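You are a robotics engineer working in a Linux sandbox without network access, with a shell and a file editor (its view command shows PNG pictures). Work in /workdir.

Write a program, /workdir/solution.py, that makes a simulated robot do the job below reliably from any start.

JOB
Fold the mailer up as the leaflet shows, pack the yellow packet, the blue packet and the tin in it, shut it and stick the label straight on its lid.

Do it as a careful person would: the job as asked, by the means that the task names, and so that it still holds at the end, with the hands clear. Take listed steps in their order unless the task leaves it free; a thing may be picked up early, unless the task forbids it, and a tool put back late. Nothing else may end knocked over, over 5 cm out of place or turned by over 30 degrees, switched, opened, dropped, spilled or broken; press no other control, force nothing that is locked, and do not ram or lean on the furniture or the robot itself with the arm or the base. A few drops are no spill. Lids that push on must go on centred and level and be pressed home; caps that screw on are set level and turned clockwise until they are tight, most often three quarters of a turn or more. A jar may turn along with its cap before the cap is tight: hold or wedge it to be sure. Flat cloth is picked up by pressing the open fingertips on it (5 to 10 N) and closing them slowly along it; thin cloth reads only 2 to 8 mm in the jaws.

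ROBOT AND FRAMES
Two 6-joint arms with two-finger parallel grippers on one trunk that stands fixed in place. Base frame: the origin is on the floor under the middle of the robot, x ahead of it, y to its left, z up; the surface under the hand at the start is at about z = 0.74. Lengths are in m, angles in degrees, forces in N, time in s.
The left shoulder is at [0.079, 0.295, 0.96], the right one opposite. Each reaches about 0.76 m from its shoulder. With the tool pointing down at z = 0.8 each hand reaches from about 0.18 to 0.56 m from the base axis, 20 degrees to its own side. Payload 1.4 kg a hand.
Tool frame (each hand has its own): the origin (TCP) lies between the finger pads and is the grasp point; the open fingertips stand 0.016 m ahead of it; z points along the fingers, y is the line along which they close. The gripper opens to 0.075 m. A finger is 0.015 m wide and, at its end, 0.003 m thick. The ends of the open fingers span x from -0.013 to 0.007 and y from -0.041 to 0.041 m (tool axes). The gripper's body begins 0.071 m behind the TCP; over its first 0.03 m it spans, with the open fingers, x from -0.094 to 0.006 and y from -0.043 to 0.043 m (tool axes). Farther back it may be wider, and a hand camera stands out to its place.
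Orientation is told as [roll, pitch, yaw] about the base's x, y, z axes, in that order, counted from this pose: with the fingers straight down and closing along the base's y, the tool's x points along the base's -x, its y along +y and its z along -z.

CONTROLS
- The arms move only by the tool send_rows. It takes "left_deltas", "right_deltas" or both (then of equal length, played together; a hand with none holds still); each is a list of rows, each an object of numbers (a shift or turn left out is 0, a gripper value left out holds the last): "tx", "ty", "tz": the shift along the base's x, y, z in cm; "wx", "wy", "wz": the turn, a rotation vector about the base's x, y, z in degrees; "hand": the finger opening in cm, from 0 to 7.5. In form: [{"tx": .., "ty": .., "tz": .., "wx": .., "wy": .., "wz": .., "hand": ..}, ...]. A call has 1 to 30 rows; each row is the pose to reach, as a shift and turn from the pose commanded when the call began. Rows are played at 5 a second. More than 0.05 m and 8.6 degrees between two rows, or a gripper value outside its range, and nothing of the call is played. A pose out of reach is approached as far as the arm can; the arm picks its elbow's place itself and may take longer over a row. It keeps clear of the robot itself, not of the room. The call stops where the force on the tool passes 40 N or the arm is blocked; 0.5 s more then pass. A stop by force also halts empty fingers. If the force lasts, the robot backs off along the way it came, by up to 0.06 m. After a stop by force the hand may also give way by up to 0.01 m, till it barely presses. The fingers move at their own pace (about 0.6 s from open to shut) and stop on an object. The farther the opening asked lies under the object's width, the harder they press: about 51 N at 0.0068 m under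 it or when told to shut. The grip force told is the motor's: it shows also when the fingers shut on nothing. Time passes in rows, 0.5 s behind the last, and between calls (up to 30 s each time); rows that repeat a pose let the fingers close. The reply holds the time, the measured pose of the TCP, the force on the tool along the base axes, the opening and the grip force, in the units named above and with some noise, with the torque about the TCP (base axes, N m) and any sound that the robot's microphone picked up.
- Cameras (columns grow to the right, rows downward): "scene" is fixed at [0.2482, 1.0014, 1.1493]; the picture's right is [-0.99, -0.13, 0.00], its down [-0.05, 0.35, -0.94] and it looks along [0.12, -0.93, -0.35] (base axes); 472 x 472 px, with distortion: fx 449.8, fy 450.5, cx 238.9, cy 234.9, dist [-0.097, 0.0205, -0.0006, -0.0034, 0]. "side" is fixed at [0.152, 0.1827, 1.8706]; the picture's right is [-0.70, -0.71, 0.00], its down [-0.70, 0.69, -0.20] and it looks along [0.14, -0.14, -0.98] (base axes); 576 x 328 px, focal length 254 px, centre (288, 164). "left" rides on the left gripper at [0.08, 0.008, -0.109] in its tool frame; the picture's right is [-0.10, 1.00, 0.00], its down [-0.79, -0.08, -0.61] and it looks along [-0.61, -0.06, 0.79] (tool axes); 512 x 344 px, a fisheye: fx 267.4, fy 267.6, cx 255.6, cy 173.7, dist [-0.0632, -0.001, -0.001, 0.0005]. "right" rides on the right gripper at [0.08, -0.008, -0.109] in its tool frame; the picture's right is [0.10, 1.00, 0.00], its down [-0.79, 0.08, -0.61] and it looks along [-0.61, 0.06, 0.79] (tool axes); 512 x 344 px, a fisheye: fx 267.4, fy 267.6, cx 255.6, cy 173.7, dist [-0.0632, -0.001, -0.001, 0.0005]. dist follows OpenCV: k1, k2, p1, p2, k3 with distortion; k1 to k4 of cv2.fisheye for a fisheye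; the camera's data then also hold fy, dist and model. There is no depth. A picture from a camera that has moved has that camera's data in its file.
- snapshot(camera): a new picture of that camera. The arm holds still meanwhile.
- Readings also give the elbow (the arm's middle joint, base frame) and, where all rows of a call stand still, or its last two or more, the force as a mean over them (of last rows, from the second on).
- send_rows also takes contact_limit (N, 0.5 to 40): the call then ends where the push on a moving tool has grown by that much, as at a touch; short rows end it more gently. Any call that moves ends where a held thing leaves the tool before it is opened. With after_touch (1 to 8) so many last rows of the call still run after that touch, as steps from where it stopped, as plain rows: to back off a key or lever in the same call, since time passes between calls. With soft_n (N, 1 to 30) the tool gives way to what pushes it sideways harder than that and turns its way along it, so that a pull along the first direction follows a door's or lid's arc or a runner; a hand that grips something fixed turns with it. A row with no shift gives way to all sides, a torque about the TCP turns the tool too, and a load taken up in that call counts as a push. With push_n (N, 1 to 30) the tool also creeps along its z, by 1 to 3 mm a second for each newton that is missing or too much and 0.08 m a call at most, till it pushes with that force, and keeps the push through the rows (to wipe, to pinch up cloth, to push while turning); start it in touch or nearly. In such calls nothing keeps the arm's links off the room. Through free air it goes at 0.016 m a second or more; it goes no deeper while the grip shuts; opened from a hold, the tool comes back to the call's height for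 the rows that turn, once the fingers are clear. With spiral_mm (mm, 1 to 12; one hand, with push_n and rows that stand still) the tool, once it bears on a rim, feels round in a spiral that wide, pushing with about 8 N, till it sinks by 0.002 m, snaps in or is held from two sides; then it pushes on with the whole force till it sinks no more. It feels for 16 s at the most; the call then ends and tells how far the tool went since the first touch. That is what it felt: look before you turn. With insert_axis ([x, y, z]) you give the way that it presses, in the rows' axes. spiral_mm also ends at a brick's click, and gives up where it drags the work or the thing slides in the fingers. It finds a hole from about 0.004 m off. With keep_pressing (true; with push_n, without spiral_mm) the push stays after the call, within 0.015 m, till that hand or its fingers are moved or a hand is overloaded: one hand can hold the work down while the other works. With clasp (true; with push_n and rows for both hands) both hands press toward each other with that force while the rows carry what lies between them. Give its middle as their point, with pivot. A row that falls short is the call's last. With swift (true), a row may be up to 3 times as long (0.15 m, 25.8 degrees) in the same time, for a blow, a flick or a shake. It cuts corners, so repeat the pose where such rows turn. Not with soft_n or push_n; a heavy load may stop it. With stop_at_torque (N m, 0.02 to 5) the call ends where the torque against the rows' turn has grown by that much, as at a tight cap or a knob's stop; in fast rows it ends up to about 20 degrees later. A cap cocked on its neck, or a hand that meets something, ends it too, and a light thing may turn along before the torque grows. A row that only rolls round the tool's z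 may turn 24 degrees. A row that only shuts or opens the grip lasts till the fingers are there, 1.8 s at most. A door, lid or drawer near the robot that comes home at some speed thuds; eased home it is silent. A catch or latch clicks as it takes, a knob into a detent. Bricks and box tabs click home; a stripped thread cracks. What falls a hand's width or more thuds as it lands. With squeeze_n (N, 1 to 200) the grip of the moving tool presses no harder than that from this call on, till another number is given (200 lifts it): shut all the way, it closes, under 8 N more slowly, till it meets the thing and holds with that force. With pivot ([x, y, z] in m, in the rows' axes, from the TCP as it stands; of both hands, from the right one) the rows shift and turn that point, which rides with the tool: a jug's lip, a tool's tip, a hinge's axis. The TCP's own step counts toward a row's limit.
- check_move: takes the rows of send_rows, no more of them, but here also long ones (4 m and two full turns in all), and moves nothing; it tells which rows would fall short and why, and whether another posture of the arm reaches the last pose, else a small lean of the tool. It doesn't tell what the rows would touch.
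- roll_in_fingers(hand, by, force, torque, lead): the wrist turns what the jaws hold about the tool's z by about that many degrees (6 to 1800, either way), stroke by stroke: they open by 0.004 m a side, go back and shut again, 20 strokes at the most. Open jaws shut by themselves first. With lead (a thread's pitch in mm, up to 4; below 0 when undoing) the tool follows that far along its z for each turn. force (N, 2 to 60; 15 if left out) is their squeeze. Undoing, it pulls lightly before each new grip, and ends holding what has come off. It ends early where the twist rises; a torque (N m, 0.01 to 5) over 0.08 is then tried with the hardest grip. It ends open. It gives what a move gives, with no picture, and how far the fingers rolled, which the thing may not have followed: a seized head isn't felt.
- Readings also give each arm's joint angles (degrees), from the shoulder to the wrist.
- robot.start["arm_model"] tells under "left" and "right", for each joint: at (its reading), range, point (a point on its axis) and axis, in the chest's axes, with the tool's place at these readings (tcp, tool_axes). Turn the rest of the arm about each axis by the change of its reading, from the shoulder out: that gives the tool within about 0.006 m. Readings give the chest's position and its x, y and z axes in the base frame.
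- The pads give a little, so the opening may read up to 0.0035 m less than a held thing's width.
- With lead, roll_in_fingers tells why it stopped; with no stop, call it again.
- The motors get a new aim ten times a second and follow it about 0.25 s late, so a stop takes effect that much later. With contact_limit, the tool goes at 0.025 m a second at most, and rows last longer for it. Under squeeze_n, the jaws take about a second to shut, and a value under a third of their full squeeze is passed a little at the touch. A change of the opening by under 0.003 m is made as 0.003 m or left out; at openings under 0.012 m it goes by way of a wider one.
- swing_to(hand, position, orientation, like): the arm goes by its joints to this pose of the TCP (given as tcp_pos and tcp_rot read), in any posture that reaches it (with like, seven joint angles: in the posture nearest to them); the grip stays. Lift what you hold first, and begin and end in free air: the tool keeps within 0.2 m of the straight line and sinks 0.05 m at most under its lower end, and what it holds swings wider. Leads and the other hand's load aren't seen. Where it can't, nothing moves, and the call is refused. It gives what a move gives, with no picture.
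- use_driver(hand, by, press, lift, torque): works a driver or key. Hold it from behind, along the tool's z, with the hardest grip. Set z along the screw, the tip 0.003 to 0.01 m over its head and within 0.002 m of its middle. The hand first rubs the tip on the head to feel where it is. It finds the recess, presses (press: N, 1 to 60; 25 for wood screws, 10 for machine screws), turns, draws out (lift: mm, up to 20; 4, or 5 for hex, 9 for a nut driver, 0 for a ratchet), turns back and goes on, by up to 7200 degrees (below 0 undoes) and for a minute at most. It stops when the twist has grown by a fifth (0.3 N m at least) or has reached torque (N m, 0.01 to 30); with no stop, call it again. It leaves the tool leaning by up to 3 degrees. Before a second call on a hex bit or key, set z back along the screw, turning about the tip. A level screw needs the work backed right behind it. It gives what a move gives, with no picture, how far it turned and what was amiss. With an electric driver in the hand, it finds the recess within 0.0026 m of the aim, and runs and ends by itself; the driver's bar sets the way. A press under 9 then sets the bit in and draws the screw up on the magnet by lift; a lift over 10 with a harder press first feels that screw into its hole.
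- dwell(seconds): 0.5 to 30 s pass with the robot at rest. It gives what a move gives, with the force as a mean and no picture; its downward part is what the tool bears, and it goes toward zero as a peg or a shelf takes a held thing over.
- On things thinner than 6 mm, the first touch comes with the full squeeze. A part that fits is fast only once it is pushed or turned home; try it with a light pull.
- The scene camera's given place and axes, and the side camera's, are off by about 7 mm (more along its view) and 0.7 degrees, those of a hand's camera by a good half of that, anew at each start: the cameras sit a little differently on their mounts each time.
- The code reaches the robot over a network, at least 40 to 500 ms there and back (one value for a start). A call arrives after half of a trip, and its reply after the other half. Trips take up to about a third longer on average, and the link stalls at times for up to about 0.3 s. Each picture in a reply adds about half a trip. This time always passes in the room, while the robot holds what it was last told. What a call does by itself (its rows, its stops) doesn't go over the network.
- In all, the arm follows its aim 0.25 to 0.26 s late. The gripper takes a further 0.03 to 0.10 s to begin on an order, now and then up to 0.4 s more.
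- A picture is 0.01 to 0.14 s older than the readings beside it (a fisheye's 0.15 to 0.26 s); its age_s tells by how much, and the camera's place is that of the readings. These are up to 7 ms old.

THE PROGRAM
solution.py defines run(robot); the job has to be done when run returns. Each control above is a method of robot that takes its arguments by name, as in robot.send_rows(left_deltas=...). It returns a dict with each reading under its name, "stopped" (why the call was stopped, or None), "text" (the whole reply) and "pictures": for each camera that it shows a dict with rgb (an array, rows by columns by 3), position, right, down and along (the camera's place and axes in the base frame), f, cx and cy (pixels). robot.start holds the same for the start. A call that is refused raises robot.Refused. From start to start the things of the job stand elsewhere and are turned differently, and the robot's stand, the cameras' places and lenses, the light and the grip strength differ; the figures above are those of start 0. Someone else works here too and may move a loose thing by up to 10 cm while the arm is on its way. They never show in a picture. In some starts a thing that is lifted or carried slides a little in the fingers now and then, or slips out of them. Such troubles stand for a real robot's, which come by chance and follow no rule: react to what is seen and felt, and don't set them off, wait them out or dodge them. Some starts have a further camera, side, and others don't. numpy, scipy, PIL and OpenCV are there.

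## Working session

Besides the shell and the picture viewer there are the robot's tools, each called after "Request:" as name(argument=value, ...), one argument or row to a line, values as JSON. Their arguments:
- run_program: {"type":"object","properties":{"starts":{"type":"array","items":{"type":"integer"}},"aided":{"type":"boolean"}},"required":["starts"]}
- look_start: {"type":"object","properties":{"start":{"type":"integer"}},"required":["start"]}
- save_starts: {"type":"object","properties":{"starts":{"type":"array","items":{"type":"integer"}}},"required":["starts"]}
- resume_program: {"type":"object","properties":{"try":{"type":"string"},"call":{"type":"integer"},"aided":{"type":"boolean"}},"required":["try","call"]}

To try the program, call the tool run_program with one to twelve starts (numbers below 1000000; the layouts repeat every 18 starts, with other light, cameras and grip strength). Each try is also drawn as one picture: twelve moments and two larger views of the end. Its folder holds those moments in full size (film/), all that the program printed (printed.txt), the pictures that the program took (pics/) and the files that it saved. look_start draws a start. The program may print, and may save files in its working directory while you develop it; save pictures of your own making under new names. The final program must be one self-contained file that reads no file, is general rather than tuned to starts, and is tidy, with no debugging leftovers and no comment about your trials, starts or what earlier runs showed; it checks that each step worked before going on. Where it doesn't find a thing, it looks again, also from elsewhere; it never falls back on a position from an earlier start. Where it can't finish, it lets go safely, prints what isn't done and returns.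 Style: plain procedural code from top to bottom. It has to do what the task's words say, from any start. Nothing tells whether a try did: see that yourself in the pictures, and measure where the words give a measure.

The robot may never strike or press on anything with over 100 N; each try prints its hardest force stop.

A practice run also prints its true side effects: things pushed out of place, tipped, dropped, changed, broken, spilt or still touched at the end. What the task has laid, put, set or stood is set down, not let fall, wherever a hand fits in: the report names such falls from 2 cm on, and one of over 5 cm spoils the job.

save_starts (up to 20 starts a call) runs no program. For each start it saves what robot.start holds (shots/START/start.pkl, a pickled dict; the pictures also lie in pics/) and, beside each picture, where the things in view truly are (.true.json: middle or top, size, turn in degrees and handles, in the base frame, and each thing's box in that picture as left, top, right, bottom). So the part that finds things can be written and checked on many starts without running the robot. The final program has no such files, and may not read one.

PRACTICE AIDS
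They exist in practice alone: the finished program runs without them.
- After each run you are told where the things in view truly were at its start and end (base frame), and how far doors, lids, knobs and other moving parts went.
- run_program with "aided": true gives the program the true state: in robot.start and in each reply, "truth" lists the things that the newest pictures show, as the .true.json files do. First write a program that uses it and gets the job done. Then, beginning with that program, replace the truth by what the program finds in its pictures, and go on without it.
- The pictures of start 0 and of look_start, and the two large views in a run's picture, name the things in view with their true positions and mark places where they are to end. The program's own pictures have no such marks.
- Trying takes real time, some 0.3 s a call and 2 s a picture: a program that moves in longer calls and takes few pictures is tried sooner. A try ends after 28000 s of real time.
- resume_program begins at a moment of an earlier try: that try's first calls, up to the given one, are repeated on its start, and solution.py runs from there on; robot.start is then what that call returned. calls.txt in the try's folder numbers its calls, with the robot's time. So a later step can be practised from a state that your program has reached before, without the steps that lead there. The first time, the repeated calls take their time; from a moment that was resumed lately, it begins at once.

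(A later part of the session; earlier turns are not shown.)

View /workdir/runs/054_start5/film.png

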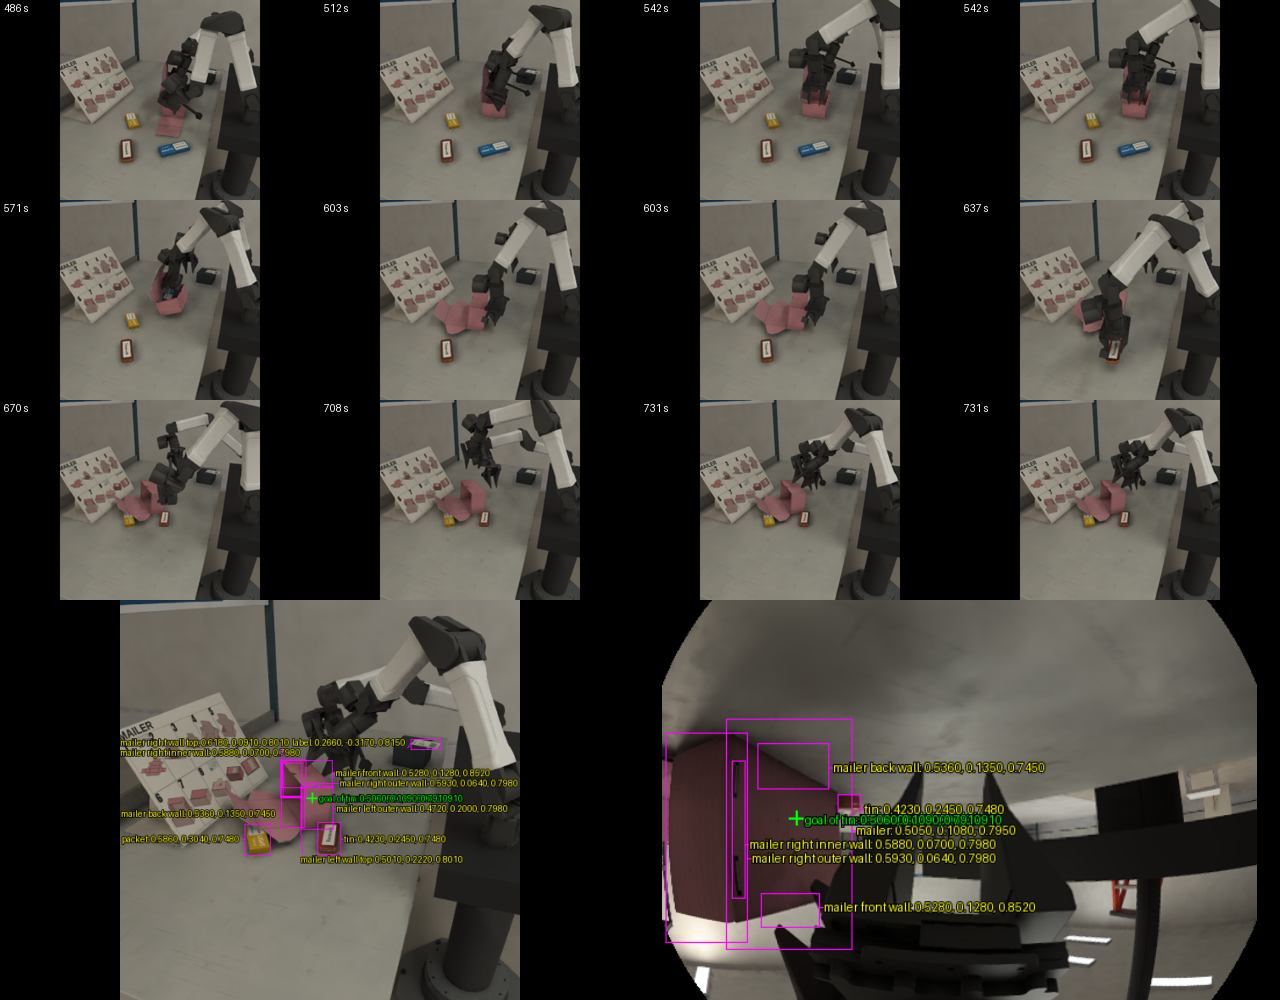

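```bash
cd /workdir; cat src/a_base.py
```

```text
"""Fold a roll-end mailer, pack it, shut it and label it with two arms."""
import re

import cv2
import numpy as np
from scipy.ndimage import map_coordinates
from scipy.optimize import least_squares
from scipy.spatial.transform import Rotation

HANDS = ("left", "right")
SIDE = {"left": -1, "right": 1}
OTHER = {"left": "right", "right": "left"}
TABLE = 0.74
UP = np.array([0.0, 0.0, 1.0])
OPEN = 75
S = {}  # everything that the program knows about the robot and the scene


class Failed(Exception):
    """A step could not be done."""


# ---------------------------------------------------------------- geometry

def sind(a):
    return np.sin(np.radians(a))


def cosd(a):
    return np.cos(np.radians(a))


def wrap(a):
    return (a + 180) % 360 - 180


def unit(v):
    v = np.asarray(v, float)
    return v / np.linalg.norm(v)


def cross(a, b):
    return np.array([a[1] * b[2] - a[2] * b[1], a[2] * b[0] - a[0] * b[2], a[0] * b[1] - a[1] * b[0]])


def rot(v):
    return cv2.Rodrigues(np.asarray(v, float))[0]


def rotvec(R):
    return Rotation.from_matrix(R).as_rotvec()


def turn(axis, degrees):
    return rot(np.asarray(axis, float) * np.radians(degrees))


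def pose(R=np.eye(3), p=(0, 0, 0)):
    T = np.eye(4)
    T[:3, :3], T[:3, 3] = R, p
    return T


def inv(T):
    return pose(T[:3, :3].T, -T[:3, :3].T @ T[:3, 3])


def apply(T, P):
    return np.asarray(P, float) @ T[:3, :3].T + T[:3, 3]


def nudge(x):
    return pose(rot(x[:3]), x[3:6])


def shifted(T, d):
    return pose(T[:3, :3], T[:3, 3] + d)


def on_table(x, y, yaw):
    return pose(turn(UP, yaw), (x, y, TABLE))


def flat(T):
    return np.array([T[0, 3], T[1, 3], np.degrees(np.arctan2(T[1, 0], T[0, 0]))])


def axes(z, x):
    """The rotation whose third axis is z and whose first lies nearest to x."""
    z = unit(z)
    x = unit(np.asarray(x, float) - z * (np.asarray(x, float) @ z))
    return np.stack([x, cross(z, x), z], 1)


def lean(heading, tilt, roll=0):
    """A tool that points down, tilted toward the heading; unrolled, its camera is on the underside."""
    return turn(UP, heading) @ turn((0, 1, 0), -tilt) @ np.diag([-1.0, 1, -1]) @ turn(UP, roll)


def tool(point, R, tip=(0, 0, 16)):
    """The pose with rotation R that has a point of the tool at the given point (both in mm)."""
    return pose(R, (np.asarray(point, float) - R @ tip) / 1000)


def between(A, B, s):
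    return pose(rot(rotvec(B[:3, :3] @ A[:3, :3].T) * s) @ A[:3, :3], A[:3, 3] + (B[:3, 3] - A[:3, 3]) * s)


def gap(A, B):
    """Distance (m) and angle (degrees) between two poses."""
    c = (np.trace(B[:3, :3] @ A[:3, :3].T) - 1) / 2
    return np.linalg.norm(B[:3, 3] - A[:3, 3]), np.degrees(np.arccos(np.clip(c, -1, 1)))


# ---------------------------------------------------------------- arm kinematics

LIMITS = np.radians([[-148, 173], [-88, 118], [2, 175], [-88, 88], [2, 178], [-118, 118]])
UPPER, FORE, WRIST, BEND = 0.264, 0.2522, 0.074, np.radians(-13.76)
TCP = np.array([0.044, 0, 0.1663])


def shoulder(hand):
    return np.array([0.06, -0.3 * SIDE[hand], 0.96])


def chain(hand, q):
    """Shoulder, elbow, wrist and hand joint, the axis of the last but one joint, and the tool's pose."""
    sg = SIDE[hand]
    out = np.array([np.cos(q[0]), sg * np.sin(q[0]), 0])
    lean = np.array([q[1], q[1] + q[2] + BEND, q[1] + q[2] + q[3], q[1] + q[2] + q[3] - np.pi / 2])
    d = np.outer(np.sin(lean), out) + np.outer(np.cos(lean), UP)
    points = shoulder(hand) + np.cumsum([0.02 * out, UPPER * d[0], FORE * d[1], WRIST * d[2]], 0)
    R = rot(-sg * d[3] * (q[4] - np.pi / 2)) @ np.stack([-d[3], cross(UP, out), d[2]], 1) @ rot(UP * sg * q[5])
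    return points, d[3], pose(R, points[3] + R @ TCP)


def fk(hand, q):
    return chain(hand, q)[2]


def jacobian(hand, q, point):
    """Rows: how each joint moves a point that rides with the tool (first three) and turns the tool."""
    points, swing, T = chain(hand, q)
    sg = SIDE[hand]
    level = np.array([-sg * np.sin(q[0]), np.cos(q[0]), 0])
    spins = np.array([sg * UP, level, level, level, -sg * swing, sg * T[:3, 2]])
    return np.c_[np.cross(spins, point - np.vstack([shoulder(hand), points, points[3]])), spins]


def ik(hand, T):
    """Joint angles for a tool pose, and the degrees left to the nearest limit."""
    sg, R = SIDE[hand], T[:3, :3]
    w = T[:3, 3] - R @ TCP - shoulder(hand)
    heading = np.arctan2(w[1], w[0])
    out = np.array([np.cos(heading), np.sin(heading), 0])
    left = cross(UP, out)
    lean = np.arctan2(R[:, 2] @ out, R[2, 2]) % (2 * np.pi)
    u = np.sin(lean) * out + np.cos(lean) * UP
    a = np.sin(lean) * UP - np.cos(lean) * out
    swing = np.arctan2(R[:, 2] @ left, R[:, 2] @ u)
    roll = np.arctan2(R[:, 0] @ (np.cos(swing) * left - np.sin(swing) * u), -R[:, 0] @ a)
    w = w - WRIST * u - 0.02 * out
    c = (w @ w - UPPER ** 2 - FORE ** 2) / (2 * UPPER * FORE)
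    knee = np.arccos(np.clip(c, -1, 1))
    first = np.arctan2(w @ out, w[2]) - np.arctan2(FORE * np.sin(knee), UPPER + FORE * np.cos(knee))
    q = np.array([sg * heading, first, knee - BEND, lean - first - knee + BEND, np.pi / 2 - sg * swing, sg * roll])
    stretch = knee - 0.3 if c < 1 else 0.7 - c
    return q, np.degrees(min((q - LIMITS[:, 0]).min(), (LIMITS[:, 1] - q).min(), stretch))


# ---------------------------------------------------------------- moving

STIFFNESS = np.array([80.0, 80, 80, 10, 10, 10])  # N m per radian
LAG = np.radians([0.2, 0.33, 0.25, 0.25, 0.28, 0.18])  # by which friction keeps each joint behind its aim


def read_pose(hand):
    reply = S["reply"]
    R = Rotation.from_euler("xyz", reply[hand + "_tcp_rot"], degrees=True).as_matrix()
    return pose(R @ np.diag([-1.0, 1, -1]), reply[hand + "_tcp_pos"])


def true_pose(hand, T=None):
    """The tool's pose with the calibrated joint offsets taken into account."""
    return fk(hand, ik(hand, read_pose(hand) if T is None else T)[0] + S["offset"][hand])


def spare(hand, T):
    q, margin = ik(hand, T)
    q = q - S["offset"][hand]
    return min(margin + 3, np.degrees(min((q - LIMITS[:, 0]).min(), (LIMITS[:, 1] - q).min())))


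def force(hand):
    return np.array(S["reply"].get(hand + "_mean force", S["reply"][hand + "_ft_force"]))


def width(hand):
    return S["reply"][hand + "_grip_width"] * 1000


def start_up(robot):
    S.clear()
    S.update(robot=robot, reply=robot.start, white={}, clicks=0)
    S["offset"] = {h: np.zeros(6) for h in HANDS}
    S["mount"] = {h: np.zeros(6) for h in HANDS}
    S["slack"] = {h: np.zeros(6) for h in HANDS}
    S["push"] = {h: np.zeros(3) for h in HANDS}
    S["tip"] = {h: np.array([0, 0, 0.016]) for h in HANDS}
    S["grip"] = {h: OPEN for h in HANDS}
    S["sent"] = {h: read_pose(h) for h in HANDS}
    S["aim"] = dict(S["sent"])
    for name, picture in robot.start["pictures"].items():
        S["white"][name] = white_point(picture["rgb"])


def send(commands, options):
    """Play commanded poses and finger openings as rows. False if the robot stopped or fell short."""
    calls = {}
    for hand, poses in commands.items():
        base, rows = S["sent"][hand], []
        for T, opening in poses:
            values = [*((T[:3, 3] - base[:3, 3]) * 100), *np.degrees(rotvec(T[:3, :3] @ base[:3, :3].T)), opening / 10]
            rows.append(dict(zip(("tx", "ty", "tz", "wx", "wy", "wz", "hand"), map(float, values))))
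        calls[hand + "_deltas"] = rows
    reply = S["reply"] = S["robot"].send_rows(**calls, **options)
    S["clicks"] += len(re.findall("click", "".join(re.findall("heard:.*", reply["text"]))))
    done = True
    for hand in HANDS:
        if hand in commands:
            S["sent"][hand] = commands[hand][-1][0]
        if reply["stopped"] or any(key.startswith(hand + " hand out of reach") for key in reply):
            print("#DBG stop", hand, reply["stopped"], [v for k, v in reply.items() if "out of reach" in k])
            S["sent"][hand], S["aim"][hand], S["push"][hand], done = read_pose(hand), true_pose(hand), np.zeros(3), False
    return done


def command(hand, T, push):
    """The pose to ask for so that the tool comes to T and presses there with the force `push`."""
    q = ik(hand, T)[0]
    bend = jacobian(hand, q, apply(T, S["tip"][hand]))[:, :3] @ push / STIFFNESS
    return fk(hand, q - S["offset"][hand] + LAG * S["slack"][hand] + bend)


def move(paths, grips=None, step=0.035, twist=7.0, rest=2, **options):
    """Lead the hands side by side through their waypoints: a true tool pose, or (pose, force to press with[, opening])."""
    S["grip"].update(grips or {})
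    resting = {hand: [(S["aim"][hand], S["push"][hand])] for hand in HANDS}
    rows = {hand: [(S["aim"][hand], S["push"][hand], S["grip"][hand])] for hand in paths}
    for i in range(max(map(len, paths.values()))):
        legs, count = {}, 1
        for hand, path in paths.items():
            end = path[min(i, len(path) - 1)]
            end = end if isinstance(end, tuple) else (end, np.zeros(3))
            A, f, v, B, g, w = legs[hand] = (*rows[hand][-1], *end, rows[hand][-1][2])[:6]
            d, a = gap(A, B)
            far, round_ = gap(command(hand, A, f), command(hand, B, g))
            count = max(count, int(np.ceil(max(d / step, a / twist, far / 0.04, round_ / 7.2, np.linalg.norm(g - f) / 3) - 1e-3)))
        for hand, (A, f, v, B, g, w) in legs.items():
            rows[hand] += [(between(A, B, s), f + (g - f) * s, v + (w - v) * s) for s in np.arange(1, count + 1) / count]
    commands = {}
    for hand, poses in rows.items():
        before, commands[hand] = ik(hand, poses[0][0])[0], []
        for T, push, opening in poses[1:]:
            q = ik(hand, T)[0]
            if spare(hand, T) < 0:  #DBG
                print("#DBG limit", hand, np.round(np.degrees(q)))
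            S["slack"][hand] = np.clip(S["slack"][hand] + (q - before) / (0.5 * LAG), -1, 1)
            commands[hand].append((command(hand, T, push), opening))
            before = q
        commands[hand] += commands[hand][-1:] * rest
        S["aim"][hand], S["push"][hand], S["grip"][hand] = poses[-1]
    for i in range(0, len(commands[hand]), 30):
        if not send({h: c[i:i + 30] for h, c in commands.items()}, options):
            slip = re.search(r"row (\d+).*left the tool", S["reply"]["stopped"] or "")
            if not slip:
                return False
            left = {h: poses[min(i + int(slip[1]), len(poses) - 1):] for h, poses in rows.items()}
            return move(resting | left, {h: left[h][0][2] for h in left}, step, twist, rest, **options)
    return True


def go(hand, path, grip=None, **options):
    path = path if isinstance(path, list) else [path]
    return move({hand: path}, None if grip is None else {hand: grip}, **options)


def joint_path(hand, A, B):
    """Poses on the way from A to B when all joints turn evenly."""
    a, b = ik(hand, A)[0], ik(hand, B)[0]
    count = int(np.degrees(abs(b - a).max()) / 5) + 1
    return [fk(hand, a + (b - a) * (i + 1) / count) for i in range(count)]


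# ---------------------------------------------------------------- cameras

def nominal_mount(hand):
    sg = SIDE[hand]
    return pose(axes((-0.609, 0.0597 * sg, 0.791), (0.0975 * sg, 0.9952, 0)), (0.08, -0.008 * sg, -0.1093))


def white_point(rgb):
    pixels = rgb[::3, ::3].reshape(-1, 3).astype(float) + 1
    tint = pixels / pixels.mean(1, keepdims=True)
    grey = (np.ptp(tint, axis=1) < 0.25) & (pixels.mean(1) > 70)
    return np.median(tint[grey], 0) if grey.sum() > 100 else np.ones(3)


def view_of(name, picture):
    """A picture with its colours balanced and its camera's best known pose."""
    view = dict(picture, name=name)
    view["pose"] = pose(axes(picture["along"], picture["right"]), picture["position"])
    if name in HANDS:
        view["joints"] = ik(name, view["pose"] @ inv(nominal_mount(name)))[0]
        view["pose"] = camera_pose(name, view["joints"], S["offset"][name], S["mount"][name])
    colour = cv2.GaussianBlur(picture["rgb"].astype(np.float32), (0, 0), 0.7) / S["white"][name].astype(np.float32)
    view["light"] = colour.mean(2)
    view["tint"] = colour / (view["light"][..., None] + 6)
    red, green, blue = view["tint"].transpose(2, 0, 1)
    view["pink"] = red - green - 2.5 * np.maximum(green - blue - 0.08, 0)
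    return view


def camera_pose(hand, q, offset, mount):
    return fk(hand, q + offset) @ nominal_mount(hand) @ nudge(mount)


def look(name):
    return view_of(name, S["robot"].snapshot(camera=name)["pictures"][name])


def project(view, P, T=None):
    """Pixels of base-frame points; T stands in for the camera's pose."""
    T = view["pose"] if T is None else T
    x, y, z = np.moveaxis((np.asarray(P) - T[:3, 3]) @ T[:3, :3], -1, 0)
    if view.get("model") == "fisheye":
        r = np.hypot(x, y) + 1e-12
        t = np.minimum(np.arctan2(r, z), 1.7)
        scale = t * np.polyval([*view["dist"][::-1], 1], t * t) / r
        u, v = x * scale, y * scale
    else:
        u, v = np.clip(x / np.maximum(z, 1e-6), -1.5, 1.5), np.clip(y / np.maximum(z, 1e-6), -1.5, 1.5)
        if "dist" in view:
            k1, k2, p1, p2, k3 = view["dist"]
            r2 = u * u + v * v
            scale = np.polyval([k3, k2, k1, 1], r2)
            u, v = u * scale + 2 * p1 * u * v + p2 * (r2 + 2 * u * u), v * scale + p1 * (r2 + 2 * v * v) + 2 * p2 * u * v
    return np.stack([view["f"] * u + view["cx"], view.get("fy", view["f"]) * v + view["cy"]], -1)


def sample(image, pixels, outside=0.0):
    return map_coordinates(image, [pixels[..., 1], pixels[..., 0]], order=1, cval=outside)
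```

```bash
cd /workdir; cat src/c_model.py src/d_fold.py
```

```text
# ---------------------------------------------------------------- the mailer's panels

def both_ways(half):
    return half + [(-x, y) for x, y in half[::-1]]


def mailer_panels():
    """name: (parent, hinge's distance from the middle, way out from the hinge, outline), in mm on the flat blank."""
    panels = {
        "base": (None, 0, (0, 0), both_ways([(90.7, -54), (90.7, 54)])),
        "front": ("base", 54, (0, -1), both_ways([(10, -126), (87.3, -126), (87.3, -54)])),
        "back": ("base", 54, (0, 1), both_ways([(87.3, 54), (87.3, 127)])),
        "lid": ("back", 127, (0, 1), both_ways([(79.3, 127), (79.3, 231.6)])),
        "tuck": ("lid", 231.6, (0, 1), both_ways([(75, 231.6), (75, 278), (72, 287), (65, 294.5), (55, 297.5)]))}
    ear = [(87.3, 56), (137.5, 56), (137.5, 108), (113, 123), (87.3, 124)]
    sided = {
        "front ear": ("front", 87.3, [(x, -y) for x, y in ear[::-1]]),
        "back ear": ("back", 87.3, ear),
        "wing": ("lid", 79.3, [(79.3, 128), (95, 133), (110, 141), (125, 153), (138, 166), (143.5, 175), (143.5, 202), (79.3, 224)]),
        "outer": ("base", 90.7, [(90.7, -55.5), (164, -55.5), (164, 55.5), (90.7, 55.5)]),
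        "top": ("outer", 164, [(164, -52), (170.5, -51), (170.5, 51), (164, 52)]),
        "inner": ("top", 170.5, [(170.5, -51), (241.5, -48), (241.5, -37), (244, -36), (244, -19), (241.5, -18), (241.5, 18),
                                 (244, 19), (244, 36), (241.5, 37), (241.5, 48), (170.5, 51)])}
    for hand, sg in SIDE.items():
        for name, (parent, hinge, outline) in sided.items():
            parent = parent if parent in panels else f"{hand} {parent}"
            panels[f"{hand} {name}"] = (parent, hinge, (sg, 0), [(sg * x, y) for x, y in outline[::sg]])
    return panels


PANELS = mailer_panels()


def folded(angles):
    """For each panel, the pose that takes it from the flat blank to where these hinge angles put it."""
    frames = {None: np.eye(4)}
    for name, (parent, hinge, out, _) in PANELS.items():
        R = turn((out[1], -out[0], 0), angles.get(name, 0))
        point = np.array([out[0] * hinge / 1000, out[1] * hinge / 1000, CARD / 2])
        frames[name] = frames[parent] @ pose(R, point - R @ point)
    return frames


# ---------------------------------------------------------------- fingertip work in the mailer's frame (mm)

TIP = np.array([0, 0, 16.0])


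def at(point, R, tip=TIP):
    return S["box"] @ tool(point, R, tip)


def pushing(x, y, z):
    return S["box"][:3, :3] @ np.array([x, y, z], float)


def use_tip(hand, tip=TIP):
    S["tip"][hand] = np.array(tip) / 1000


def tip_place(hand):
    return apply(inv(S["box"]) @ true_pose(hand), S["tip"][hand]) * 1000


def travel(hand, T, grip=None, **options):
    return go(hand, joint_path(hand, S["aim"][hand], T), grip, **options)


def press(hand, x, y, R, load, z=4.0):
    """Set the shut fingertips down from above and press with the given force."""
    use_tip(hand)
    go(hand, at((x, y, z + 7), R), 0, step=0.02, rest=0)
    return go(hand, [at((x, y, z), R), (at((x, y, z), R), pushing(*load))], step=0.003)


def let_up(hand, height=20):
    T = S["aim"][hand]
    return go(hand, [T, shifted(T, UP * height / 1000)], step=0.02, rest=0)


def scoop(hand, x, y, heading, sg):
    """Get the rear finger under a flat edge: lift it by friction, then swing the fingertip's other corner under it."""
    corner = np.array([-7, -20 * sg, 16.0])
    ahead = np.array([cosd(heading), sind(heading), 0])
    edge = np.array([x, y, 0.0])
    use_tip(hand, corner)

    def place(forward, z, yaw, tilt, swing, push=0, down=0):
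        R = lean(heading + sg * yaw, tilt, 90 * sg) @ turn((0, 1, 0), -swing)
        return at(edge + ahead * forward + UP * z, R, corner), pushing(*(ahead * push - UP * down))

    for yaw, tilt, push in ((9, 16, 3.5), (6, 12, 4.2), (13, 20, 3.5), (9, 10, 3.2)):
        level = (yaw, tilt, -5 - yaw * tilt / 57)
        travel(hand, place(-6, 30, *level)[0], 40, rest=0)
        go(hand, place(-6, 8, *level), step=0.02, rest=0)
        go(hand, [place(-6, 0, *level), place(-6, 0, *level, down=1.5)], step=0.003)
        edge[2] = tip_place(hand)[2]
        go(hand, place(0, 0, *level, push, 1.5), step=0.003)
        edge += ahead * ((tip_place(hand) - edge) @ ahead)
        go(hand, [place(0, 0, *level, push), place(0, 12, *level, push)], step=0.006)
        go(hand, place(0, 12, yaw, tilt, 22, push), twist=4)
        sh(hand, "swung")  #DBG
        if (tip_place(hand) - edge) @ ahead < 5:
            go(hand, [place(0, 12, 0, 30, 22, push), place(4, 12, 0, 50, 22, 2), place(18, 14, 0, 50, 20)], step=0.006, rest=0)
            return
        go(hand, [place(-8, 16, yaw, tilt, 0), place(-8, 30, yaw, tilt, 0)], rest=0)
    raise Failed("no finger got under the card")


def arc(hinge, out, radius, angles, R, tip=TIP, push=0.0):
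    """Waypoints that take a fingertip round a level hinge, pressing the way it goes."""
    hinge, out = np.array(hinge, float), np.array([*out, 0.0])
    return [(at(hinge + radius * (out * cosd(a) + UP * sind(a)), R, tip), pushing(*(push * (UP * cosd(a) - out * sind(a)))))
            for a in angles]


def draw_back(hand, distance):
    """Along the tool's own axis."""
    T = S["aim"][hand]
    return go(hand, [T, shifted(T, -T[:3, 2] * distance / 1000)], rest=0)


def fold_front():
    x, hinge, out = -28, (-28, -54, 1.4), (0, -1)
    hold = lean(-70, 35, -90)
    travel("left", at((x, 150, 60), hold), 0, rest=0)
    press("left", x, 150, hold, (0, -1, -11))
    scoop("right", x, -126, 90, 1)
    R, pad = lean(90, 55, 90), (0, -20, 16)
    use_tip("right", pad)
    go("right", at((x, -105, 10), R, pad), step=0.006)
    let_up("left", 30)
    go("left", at((x, 5, 32), hold), rest=0)
    go("left", at((x, 5, 14), hold), step=0.008, rest=0)
    move({"left": [at((x, 5, 4), hold), (at((x, 5, 4), hold), pushing(0, -1.5, -12))],
          "right": [(at((x, -105, 10), R, pad), pushing(0, 0.5, 2))]}, step=0.003, rest=0)
    sh("right", "held")  #DBG
    go("right", arc(hinge, out, 52, range(30, 91, 15), R, pad, 3), step=0.012)
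    sh("right", "up")  #DBG
    go("right", arc(hinge, out, 52, [70, 50, 35], R, pad), step=0.02, rest=0)
    draw_back("right", 45)
    let_up("left", 12)
    press("left", x, 42, hold, (0, -1, -10))
    sync()  #DBG
    use_tip("right")
    x, hinge = -10, (-10, -54, 1.4)
    go("right", [at((x, -135, 18), R), at((x, -110, 15), R)], 0, step=0.015, rest=0)
    R = lean(90, 48, 90)
    go("right", arc(hinge, out, 52, [30, 50], R) + arc(hinge, out, 52, range(70, 151, 20), R, push=2.5), step=0.015, rest=0)
    go("right", (S["aim"]["right"], pushing(0, 1.5, -6.5)))
    sh("right", "over")  #DBG
    let_up("left", 90)
    sh("right", "done")  #DBG


def fold_back():
    x, hinge, out = 0, (0, 54, 1.4), (0, 1)
    travel("left", at((x, 304, 90), lean(-90, 20, -90)), 40, rest=0)
    scoop("left", x, 297.5, -90, -1)
    R, pad = lean(-77, 52, -90), (0, 20, 16)
    use_tip("left", pad)
    go("left", arc(hinge, out, 220, range(12, 113, 10), R, pad, 0.7), step=0.03)
    sh("left", "up")  #DBG
    go("left", arc(hinge, out, 220, [97, 82, 67], R, pad) + arc(hinge, out, 275, [60], R, pad))
    sh("left", "off")  #DBG
    sync()  #DBG
    use_tip("left")
    R = lean(-80, 60, -90)
    go("left", [at((x, 270, 180), R), at((x, 240, 70), R), at((x, 170, 28), R)], 0, rest=0)
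    go("left", at((x, 105, 26), R), step=0.02)
    sh("left", "behind")  #DBG
    pin = [(S["aim"]["right"], S["push"]["right"])]
    for a, push, y, z, tilt, load in ((55, 0, 0, 0, 0, 0), (75, 1, 0, 0, 0, 0), (95, 2.5, 0, 0, 0, 0), (110, 2.5, -13, 28, 58, (2, -4)), (125, 2.5, -16, 27, 62, (2, -3)),
                                  (132, 2.5, -45, 27, 62, (1.5, -1)), (140, 3, -58, 22, 64, (0.5, 0)), (146, 8, -63, 20, 64, (0, 0))):
        T = arc(hinge, out, 55, [a], lean(-80, np.interp(a, [50, 110], [60, 42]), -90))[0][0]
        dip = np.interp(a, [55, 140, 146], [-20, 68, 85])
        pin = [(at((-10, y, z), lean(90, tilt, 90)), pushing(0, *load))] if tilt else pin
        move({"left": [(T, pushing(0, -push * cosd(dip), -push * sind(dip)))], "right": pin}, step=0.012)
    sh("left", "over")  #DBG
    S["reply"] = S["robot"].dwell(seconds=10)
    sh("left", "over")  #DBG
    R = lean(-80, 45, -90)
    go("left", arc(hinge, out, 58, [140, 120, 100, 80, 60], R), step=0.015, rest=0)
    draw_back("left", 60)
    draw_back("right", 40)
    sh("left", "done")  #DBG


def hold_front(hand):
    """Take the front wall by its faces, leaning away from the other side."""
    sg = SIDE[hand]
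    grasp = at((45 * sg, -56, 52), lean(90 + 90 * sg, 38), (0, 0, 0))
    use_tip(hand)
    travel(hand, shifted(grasp, UP * 0.06 - grasp[:3, 2] * 0.02), 45, rest=0)
    go(hand, grasp, step=0.02)
    go(hand, grasp, 0)
    S["aim"][hand] = true_pose(hand)
    sh(hand, "grasp")  #DBG


def hold_lid(hand):
    """Take the lid by its upper corner and stand the back wall upright."""
    sg = SIDE[hand]

    def grasp(y, angle, back=0):
        R = turn((1, 0, 0), angle - 90) @ lean(90 + 90 * sg, 30, 180)
        return at(np.array([62 * sg, y, 158]) - R[:, 2] * back, R)

    use_tip(hand)
    travel(hand, grasp(88, 90, 80), OPEN, rest=0)
    go(hand, grasp(88, 88), step=0.02)
    go(hand, [(grasp(88, 88), np.zeros(3), w) for w in (60, 45, 30, 20, 10, 0)])
    sh(hand, "lid")  #DBG
    go(hand, [(grasp(88, 88), -3 * UP), (grasp(54, 91), -4 * UP)], step=0.01)
    sh(hand, "upright")  #DBG


def carry(hand, places, load=2):
    """Lead the held mailer through the given poses."""
    grasp = inv(S["box"]) @ S["aim"][hand]
    path, before = [], S["box"]
    for place in places:
        path += [(between(before, place, s) @ grasp, -load * UP) for s in np.linspace(0, 1, int(gap(before, place)[1] / 15) + 2)[1:]]
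        before = place
    S["box"] = before
    return go(hand, path, step=0.02, twist=5)


# For an ear at -20, 80 and 165 degrees: the tool's heading, tilt and roll, the fingertip's height and the opening.
EAR_PUSH = {-1: ((-34, -20, -3), (38, 51, 60), (85, 85, 85), (22, 30, 36), (0, 0, 0)),
            1: ((-12, -42, -52), (62, 57, 60), (65, 45, 0), (38, 53, 51), (0, 0, 24))}


def fold_ear(hand, end):
    """Turn an ear in, and on against its wall, so that it springs back no farther than square."""
    sg = SIDE[hand]
    use_tip(hand)

    def place(angle, push=0):
        heading, tilt, roll, z, opening = (np.interp(angle, (-20, 80, 165), row) for row in EAR_PUSH[end])
        along, across = np.array([sg * cosd(angle), -end * sind(angle), 0]), np.array([sg * sind(angle), end * cosd(angle), 0])
        point = np.array([87.3 * sg, 54 * end, z]) + 37 * along + 5 * across
        return at(point, lean(90 + sg * (90 + heading), tilt, roll * sg), (0, -sg * opening / 2, 16)), pushing(*(-push * across)), opening

    start = place(-28)[0]
    travel(hand, shifted(start, pushing(0.055 * sg, 0, 0.04)), 0, rest=0)
    go(hand, [shifted(start, pushing(0.03 * sg, 0, 0)), start], step=0.02, rest=0)
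    go(hand, [place(a, 1.5) for a in (0, 30, 60, 80, 110, 140, 160)], step=0.012, rest=8)
    sh(hand, "ear")  #DBG
    go(hand, [place(a) for a in (140, 110, 80)], step=0.012, rest=0)
    go(hand, shifted(place(80)[0], pushing(0.07 * sg, 0, 0.015)), rest=0)
    sh(hand, "ears")  #DBG


def astride(hand, tilt, back=0):
    """The jaws across the hand's own side wall, tilted toward the mailer's middle and toward its back."""
    return turn((1, 0, 0), back) @ lean(90 + 90 * SIDE[hand], tilt, 90 * SIDE[hand])


def seat_tabs(hand):
    """Lever the inner wall's foot over its slots, then press the wall home with the palm while the jaws let go."""
    sg, clicks = SIDE[hand], S["clicks"]
    use_tip(hand)
    go(hand, [(at((87.5 * sg, 17, 34), astride(hand, 0, 40)), np.zeros(3), 14.5)], step=0.012, twist=5, rest=0)
    levered = at((93 * sg, 17, 24), astride(hand, -11, 40))
    go(hand, levered, step=0.003, twist=3)
    sh(hand, "levered")  #DBG
    use_tip(hand, (6, 0, -66))
    go(hand, (levered, pushing(-1.5 * sg, 0, -20)), rest=3)
    sh(hand, "hooked")  #DBG
    upright = at((87.5 * sg, 17, 25), astride(hand, 0, 40))
    go(hand, [(upright, pushing(-2.5 * sg, 0, -load), 24) for load in (20, 24)], twist=3, rest=4)
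    sh(hand, "home")  #DBG
    go(hand, upright)
    use_tip(hand)
    return S["clicks"] - clicks


def fold_side(hand):
    sg, holder, y = SIDE[hand], OTHER[hand], -24

    def facing(tilt, back=0):
        return astride(hand, tilt, back)

    level, R = S["box"], facing(52)
    use_tip(hand)
    travel(hand, at((sg * 262, y, 60), R), 0, rest=0)
    pivot = pose(p=(-0.0907 * sg, 0, 0))
    carry(holder, [level @ pivot @ pose(turn((0, 1, 0), -10 * sg)) @ inv(pivot)])
    sh(holder, "tilted")  #DBG
    tilted, S["box"] = S["box"], level
    go(hand, [at((sg * 262, y, 16), R), at((sg * 225, y, 16), R)], step=0.02)
    S["box"] = tilted
    carry(holder, [level], 5)
    sh(hand, "under")  #DBG
    hinge, out = (sg * 90.7, y, 1.4), (sg, 0)
    go(hand, arc(hinge, out, 130, [20, 35], R, push=1), step=0.02)
    sh(hand, "raised")  #DBG
    go(hand, arc(hinge, out, 128, [50, 65], R, push=1) + arc(hinge, out, 126, [80, 94], facing(45, 10), push=1), step=0.02)
    sh(hand, "raised")  #DBG
    for angle, tilt, back, opening, radius in ((12, 42, 12, 75, 58), (35, 32, 15, 75, 58), (60, 22, 18, 75, 57), (90, 8, 20, 75, 56), (115, 2, 20, 68, 54), (140, 0, 20, 48, 50), (160, 0, 20, 30, 45), (176, 0, 24, 16, 40)):
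        tip = (0, sg * opening / 2, 16)
        point = (sg * (86 - radius * sind(angle) - 3 * (angle > 100)), y, 77 + radius * cosd(angle))
        go(hand, (at(point, facing(tilt, back), tip), pushing(-2 * sg * cosd(min(angle, 90)), 0, -2 * sind(angle)), opening), step=0.012, twist=5, rest=0)
        sh(hand, "roll %d" % angle)  #DBG
```

```bash
cd /workdir; cat src/e_lid.py src/dbg.py exp.py tools/build.py tools/dry.py; ls runs/054_start5/film; sed -n 215,232p runs/054_start5/calls.txt | cut -c1-200
```

```text
# ---------------------------------------------------------------- packing and shutting

GOOD = np.array([116.0, 46, 16])


def good_grasp(place, tilt):
    """The left tool astride a good that lies at this place, tilted along its length."""
    return place @ tool((0, 0, 3.5 + 6 * sind(tilt)), lean(0, tilt))


def pick_good(place, tilt):
    grasp = good_grasp(place, tilt)
    use_tip("left")
    glide("left", shifted(grasp, UP * 0.05), 66)
    go("left", [shifted(grasp, UP * 0.015), grasp], step=0.008)
    go("left", grasp, 0, squeeze_n=25)
    sh("left", "picked")  #DBG
    go("left", shifted(grasp, UP * 0.035), step=0.012)
    return abs(width("left") - 45) < 4


def pack_good(place, layer):
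    options = [(tilt, place @ pose(turn(UP, flip))) for tilt in range(18, 46, 4) for flip in (0, 180)]
    tilt, place = next((t, p) for t, p in options if min(spare("left", shifted(good_grasp(p, t), UP * z)) for z in (0, 0.05)) > 10)
    pick_good(place, tilt)

    def held(x, z, y=0):
        return good_grasp(S["box"] @ pose(p=np.array([x, y, z]) / 1000), tilt)

    floor = 3 + layer * GOOD[2]
    glide("left", held(-270, 35))
    go("left", [held(-175, 35, -8), held(-175, 92, -8), held(0, 92, -2)], rest=1)
    go("left", held(0, floor + 10), step=0.015, rest=0)
    go("left", [held(0, floor), (held(0, floor), -3 * UP)], step=0.003)
    sh("left", "set")  #DBG
    go("left", held(0, floor), 54)
    go("left", [held(0, 92, -2), held(-130, 92, -8), held(-270, 70)], rest=0)
    sh("left", "packed")  #DBG


def hold_wing():
    """The left hand takes the upright lid by its faces, reaching over the flat wing."""
    grasp = at((-66, 54, 126), lean(0, 54, 180))
    use_tip("left")
    travel("left", shifted(grasp, -grasp[:3, 2] * 0.095), 60, rest=0)
    go("left", grasp, step=0.02)
    go("left", [(grasp, np.zeros(3), w) for w in (40, 20, 10, 0)], squeeze_n=200)
    go("left", (grasp, -4 * UP))
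    sh("left", "lid")  #DBG


def fold_tuck():
    use_tip("right")

    def place(angle, push=0):
        heading, tilt = (np.interp(angle, (-12, 70, 140), row) for row in ((180, 186, 174), (62, 52, 46)))
        along, across = np.array([0, -sind(angle), cosd(angle)]), np.array([0, cosd(angle), sind(angle)])
        return at((38, 54, 179) + 50 * along + 5 * across, lean(heading, tilt, -10)), pushing(*(-push * across))

    start = place(-18)[0]
    travel("right", shifted(start, pushing(0.065, -0.04, 0)), 0, rest=0)
    go("right", [shifted(start, pushing(0.055, 0, 0)), start], step=0.02, rest=0)
    go("right", [place(a, 2.5) for a in (0, 20, 45, 70, 95, 115, 138)], step=0.012, rest=4)
    sh("right", "tuck")  #DBG
    go("right", [place(a) for a in (115, 90, 60)] + [shifted(place(60)[0], pushing(0.12, 0, 0))], step=0.015, rest=0)
    sh("right", "tucked")  #DBG


def fold_wing(hand):
    sg = SIDE[hand]
    use_tip(hand)

    def place(angle, push=0):
        heading, tilt, roll, z = (np.interp(angle, (-18, 80, 162), row) for row in ((3, 2, -42), (54, 62, 75), (5, 41, 80), (136, 126, 136)))
        along, across = np.array([sg * cosd(angle), -sind(angle), 0]), np.array([sg * sind(angle), cosd(angle), 0])
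        return at((79.3 * sg, 54, z) + 46 * along + 5 * across, lean(90 + sg * (90 + heading), tilt, roll * sg)), pushing(*(-push * across))

    start = place(-22)[0]
    go(hand, [shifted(start, pushing(0.055 * sg, -0.04, 0.005)), shifted(start, pushing(0.045 * sg, 0, 0.005)), start], 0, step=0.025, rest=0)
    go(hand, [place(a, 1.8) for a in (0, 25, 50, 80, 110, 140, 162)], step=0.012, rest=8)
    sh(hand, "wing")  #DBG
    go(hand, [place(a) for a in (140, 110, 78)], step=0.012, rest=0)
    go(hand, shifted(place(78)[0], pushing(0.06 * sg, 0, 0)), rest=0)
    sh(hand, "winged")  #DBG


def shut_lid():
    """Pinch the tuck flap toward the lid, lead its edge in behind the front wall, and push the lid home."""
    hand = "left"
    use_tip(hand)

    def on_lid(angle, distance):
        return np.array([-10, 54 - distance * sind(angle) + 1.5 * cosd(angle), 74.5 + distance * cosd(angle) + 1.5 * sind(angle)])

    def place(angle, tilt, opening, load=1.0, lift=0):
        R = turn((1, 0, 0), tilt) @ lean(0, np.interp(angle, (0, 40), (34, 22)))
        along, across = np.array([0, -sind(angle), cosd(angle)]), np.array([0, cosd(angle), sind(angle)])
        return at(on_lid(angle, 75) + UP * lift, R, (0, opening / 2, 16)), pushing(*(-load * (1.5 * across + 2 * along))), opening

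    above = place(-9, 6, 62, 0, 72)[0]
    go(hand, [shifted(above, pushing(-0.12, 0, 0)), above], 62, rest=0)
    go(hand, place(-9, 3, 62, 0, 45), step=0.02, rest=0)
    go(hand, place(-6, 0, 60, 0.3), step=0.01)
    sh(hand, "over")  #DBG
    for angle, tilt, opening in ((3, 0, 48), (20, 0, 39), (40, 19, 39), (50, 29, 39), (60, 39, 39)):
        go(hand, place(angle, tilt, opening), step=0.01, twist=4)
        sh(hand, "shut %d" % angle)  #DBG
    for angle, tilt, opening in ((61, 36, 75), (72, 36, 75), (82, 33, 75), (90, 30, 75)):
        T = place(angle, tilt, opening)[0]
        go(hand, (T, pushing(0, -2.5 * cosd(angle), -2.5 * sind(angle)), opening), step=0.006, twist=4)
        sh(hand, "shut %d" % angle)  #DBG
    go(hand, (T, -6 * UP), rest=5)
    sh(hand, "pressed")  #DBG
    go(hand, [T, shifted(T, UP * 0.06)], step=0.006)
    sh(hand, "shut")  #DBG


import pickle
np.set_printoptions(precision=4, suppress=True, linewidth=200)
MUTE=[]
def angles(t=None):
    t=t or S['reply'].get('truth') or []
    m=[x for x in t if x['name']=='mailer']
    return ' '.join(f"{''.join(w[0] for w in x['name'].split()[1:]) if x['name']!='mailer lid' else 'lid'}={x['now']:.0f}" for x in t if abs(x.get('now',0))>2.5 and not any(k in x['name'] for k in MUTE))+(" |%.0f %.0f %.0f %.0f t%.0f"%(*np.array(m[0]['centre'])*1000,m[0]['yaw'],m[0]['tilt']) if m else '')
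def sh(h,tag=''):
    pt=S['tip'][h]*1000
    f=lambda T:apply(inv(S['box'])@T,np.array(pt)/1000)*1000
    j=lambda v,n=0:','.join('%.*f'%(n,x) for x in v)
    print(tag,h[0],'t%.0f'%S['reply']['clock'],j(f(true_pose(h))),'e',j(f(true_pose(h))-f(S['aim'][h])),'F',j(force(h)@S['box'][:3,:3]),'w%.1f'%width(h),angles())
def dump():
    print('STATE',repr({k:{h:np.round(S[k][h],6).tolist() for h in HANDS} for k in ('offset','mount','slack','sent','aim')}|{'box':np.round(S['box'],6).tolist()}))
import base64, zlib
class Counter:
    def __init__(s,r,n=0): s.r=r; s.n=n; s.start=r.start; s.Refused=r.Refused
    def __getattr__(s,k):
        f=getattr(s.r,k)
        def g(**kw):
            s.n+=1; o=f(**kw)
            for l in o.get('text','').splitlines():
                if l and not l.startswith(('left_','right_','clock','chest','truth','right joints','left joints','picture','scene','left:','right:')): print('!!',l[:170])
            if 'truth' in o: S['truth']=o['truth']
            return o
        return g
def checkpoint(name):
    st={k:v for k,v in S.items() if k not in ('robot',)}; st['calls']=S['robot'].n
    st['reply']={k:v for k,v in S['reply'].items() if k!='pictures'}
    pickle.dump(st,open(f'ck_{name}.pkl','wb')); print('CK',name,S['robot'].n)
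def restore(robot):
    S.clear(); S.update(pickle.loads(zlib.decompress(base64.b64decode(CKPT)))); S['robot']=Counter(robot,S['calls'])
    S.setdefault('clicks',0); S.setdefault('grip',{h:float(np.clip(round(width(h)),0,75)) for h in HANDS}); S.setdefault('push',{h:np.zeros(3) for h in HANDS}); S.setdefault('tip',{h:np.array([0,0,.016]) for h in HANDS})

def FB(*f): return S['box'][:3,:3]@np.array(f,float)
def tip(h): return apply(inv(S['box'])@true_pose(h),S['tip'][h])*1000
def tbox():
    m=[x for x in S['truth'] if x['name']=='mailer']
    return on_table(*m[0]['centre'][:2],m[0]['yaw']) if m else None
def sync():
    if 'tcorr' not in S: S['tcorr']=S['box']@inv(tbox())
    if tbox() is not None: S['box']=S['tcorr']@tbox()
def ang(n): return [x['now'] for x in S['truth'] if x['name']=='mailer '+n]
def fest(h):
    """force at the tip from the joints' deflection, box frame"""
    q=ik(h,read_pose(h))[0]; qc=ik(h,S['sent'][h])[0]; J=jacobian(h,q,apply(read_pose(h),S['tip'][h]))[:,:3]
    w=1/(LAG*STIFFNESS); return np.linalg.lstsq(J*w[:,None],(qc-q)*STIFFNESS*w,rcond=None)[0]@S['box'][:3,:3]
def both(paths,grips=None,**o): return move({h:joint_path(h,S['aim'][h],T) for h,T in paths.items()},grips,**o)
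def A(): return angles().split('|')[0]
def cen(n):
    r=[x['centre'] for x in S['truth'] if x['name']=='mailer '+n]
    return np.array(r[0]) if r else np.full(3,np.nan)
def run(robot):
    restore(robot); robot=S['robot']; sync(); MUTE.extend(['ear','outer','inner','wall top'])
    go('left',S['aim']['left'],40); draw_back('left',80)
    go('left',at((-190,-20,130),lean(0,20)),rest=0); look('scene'); S['truth']=S['robot'].snapshot(camera='side').get('truth',S['truth']); sync()
    go('right',at((210,-30,130),lean(180,45,20)),rest=0)
    goods=[(.32,.433,40),(.563,.312,127),(.487,.504,121)]
    for i,g in enumerate(goods):
        pack_good(on_table(*g),i); sync()
    print([(t['centre'],t['yaw'],t['tilt']) for t in S['truth'] if t['name'] in('tin','packet')])
    checkpoint('packed')
    hold_wing(); sync(); fold_tuck(); checkpoint('tuck'); fold_wing('right'); checkpoint('rwing')
    grasp=at((30,-55,51),lean(180,50)); use_tip('right')
    travel('right',shifted(grasp,UP*.05-grasp[:3,2]*.02),30,rest=0); go('right',grasp,step=.02); go('right',grasp,0); go('right',(grasp,-4*UP)); sh('right','front')
    go('left',S['aim']['left'],40); draw_back('left',105); sync()
    fold_wing('left'); checkpoint('lwing')
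    go('right',grasp,30); go('right',[shifted(grasp,UP*.04-grasp[:3,2]*.03),shifted(grasp,UP*.05+FB(.13,0,0))],rest=0); sync()
    shut_lid(); look('scene')
#!/usr/bin/env python3
"""build.py [ckpt.pkl] : src/[a-z]_*.py + dbg + exp.py -> solution.py"""
import sys,glob,base64,zlib,pickle
s=''.join(open(f).read() for f in sorted(glob.glob('/workdir/src/?_*.py')))+open('/workdir/src/dbg.py').read()
if len(sys.argv)>1:
    b=open(sys.argv[1],'rb').read(); s+=f'\nCKPT={base64.b64encode(zlib.compress(b))!r}\n'; print('resume at call',pickle.loads(b)['calls'])
s+='\n'+open('/workdir/exp.py').read()
open('/workdir/solution.py','w').write(s); compile(s,'solution.py','exec')
#!/usr/bin/env python3
"""dry.py : run solution.py (with embedded checkpoint) on a fake ideal robot; reports joint limits only"""
import sys,io,contextlib,os
os.chdir('/workdir/tmp')
g={}; exec(open('/workdir/solution.py').read(),g); S=g['S']; np=g['np']
class Fake:
    start={}; Refused=Exception
    def reply(s):
        r=dict(S['reply']); r['stopped']=None; r.setdefault('clock',0); r['text']=''; [r.setdefault(h+k,v) for h in g['HANDS'] for k,v in (('_ft_force',[0,0,0]),('_grip_width',0))]; S.setdefault('truth',[]); r={k:v for k,v in r.items() if 'out of reach' not in k}
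        for h in g['HANDS']:
            q=g['ik'](h,S['aim'][h])[0]-S['offset'][h]; T=g['fk'](h,q)
            r[h+'_tcp_pos']=T[:3,3]; r[h+'_tcp_rot']=g['Rotation'].from_matrix(T[:3,:3]@np.diag([-1.,1,-1])).as_euler('xyz',degrees=True)
        return r
    def send_rows(s,**k):
        for h in g['HANDS']:
            if h+'_deltas' in k and 'hand' in k[h+'_deltas'][-1]: W[h]=k[h+'_deltas'][-1]['hand']*10
            low[h]=min(low[h],g['spare'](h,S['aim'][h]))
        return s.reply()
    def dwell(s,**k): return s.reply()
    def snapshot(s,**k): return {}
W={h:1000*0.04 for h in g['HANDS']}
low={h:99 for h in g['HANDS']}
g['look']=lambda n:None; g['sync']=lambda:None; g['checkpoint']=lambda n:None
o=io.StringIO()
try:
    with contextlib.redirect_stdout(o): g['run'](Fake())
finally:
    L=o.getvalue().splitlines(); lim=[l for l in L if 'limit' in l]
    if len(sys.argv)>1: print('\n'.join(l for l in L if 'limit' not in l))
    print('limits:',len(lim),lim[:2],lim[-1:],{h:round(v) for h,v in low.items()})
00_486s.png
01_512s.png
02_542s.png
03_542s.png
04_571s.png
05_603s.png
06_603s.png
07_637s.png
08_670s.png
09_708s.png
10_731s.png
11_731s.png
215 528.6 s send_rows
216 531.6 s send_rows
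217 534.7 s send_rows
218 536.4 s send_rows
219 538.1 s send_rows
220 541.8 s send_rows
221 542.2 s snapshot
222 542.9 s snapshot
223 546.2 s send_rows
224 552.1 s send_rows
225 554.8 s send_rows
226 557.2 s send_rows
227 559.3 s send_rows
228 565.8 s send_rows
229 569.1 s send_rows
230 571.2 s send_rows
231 573.5 s send_rows
232 575.0 s send_rows
```

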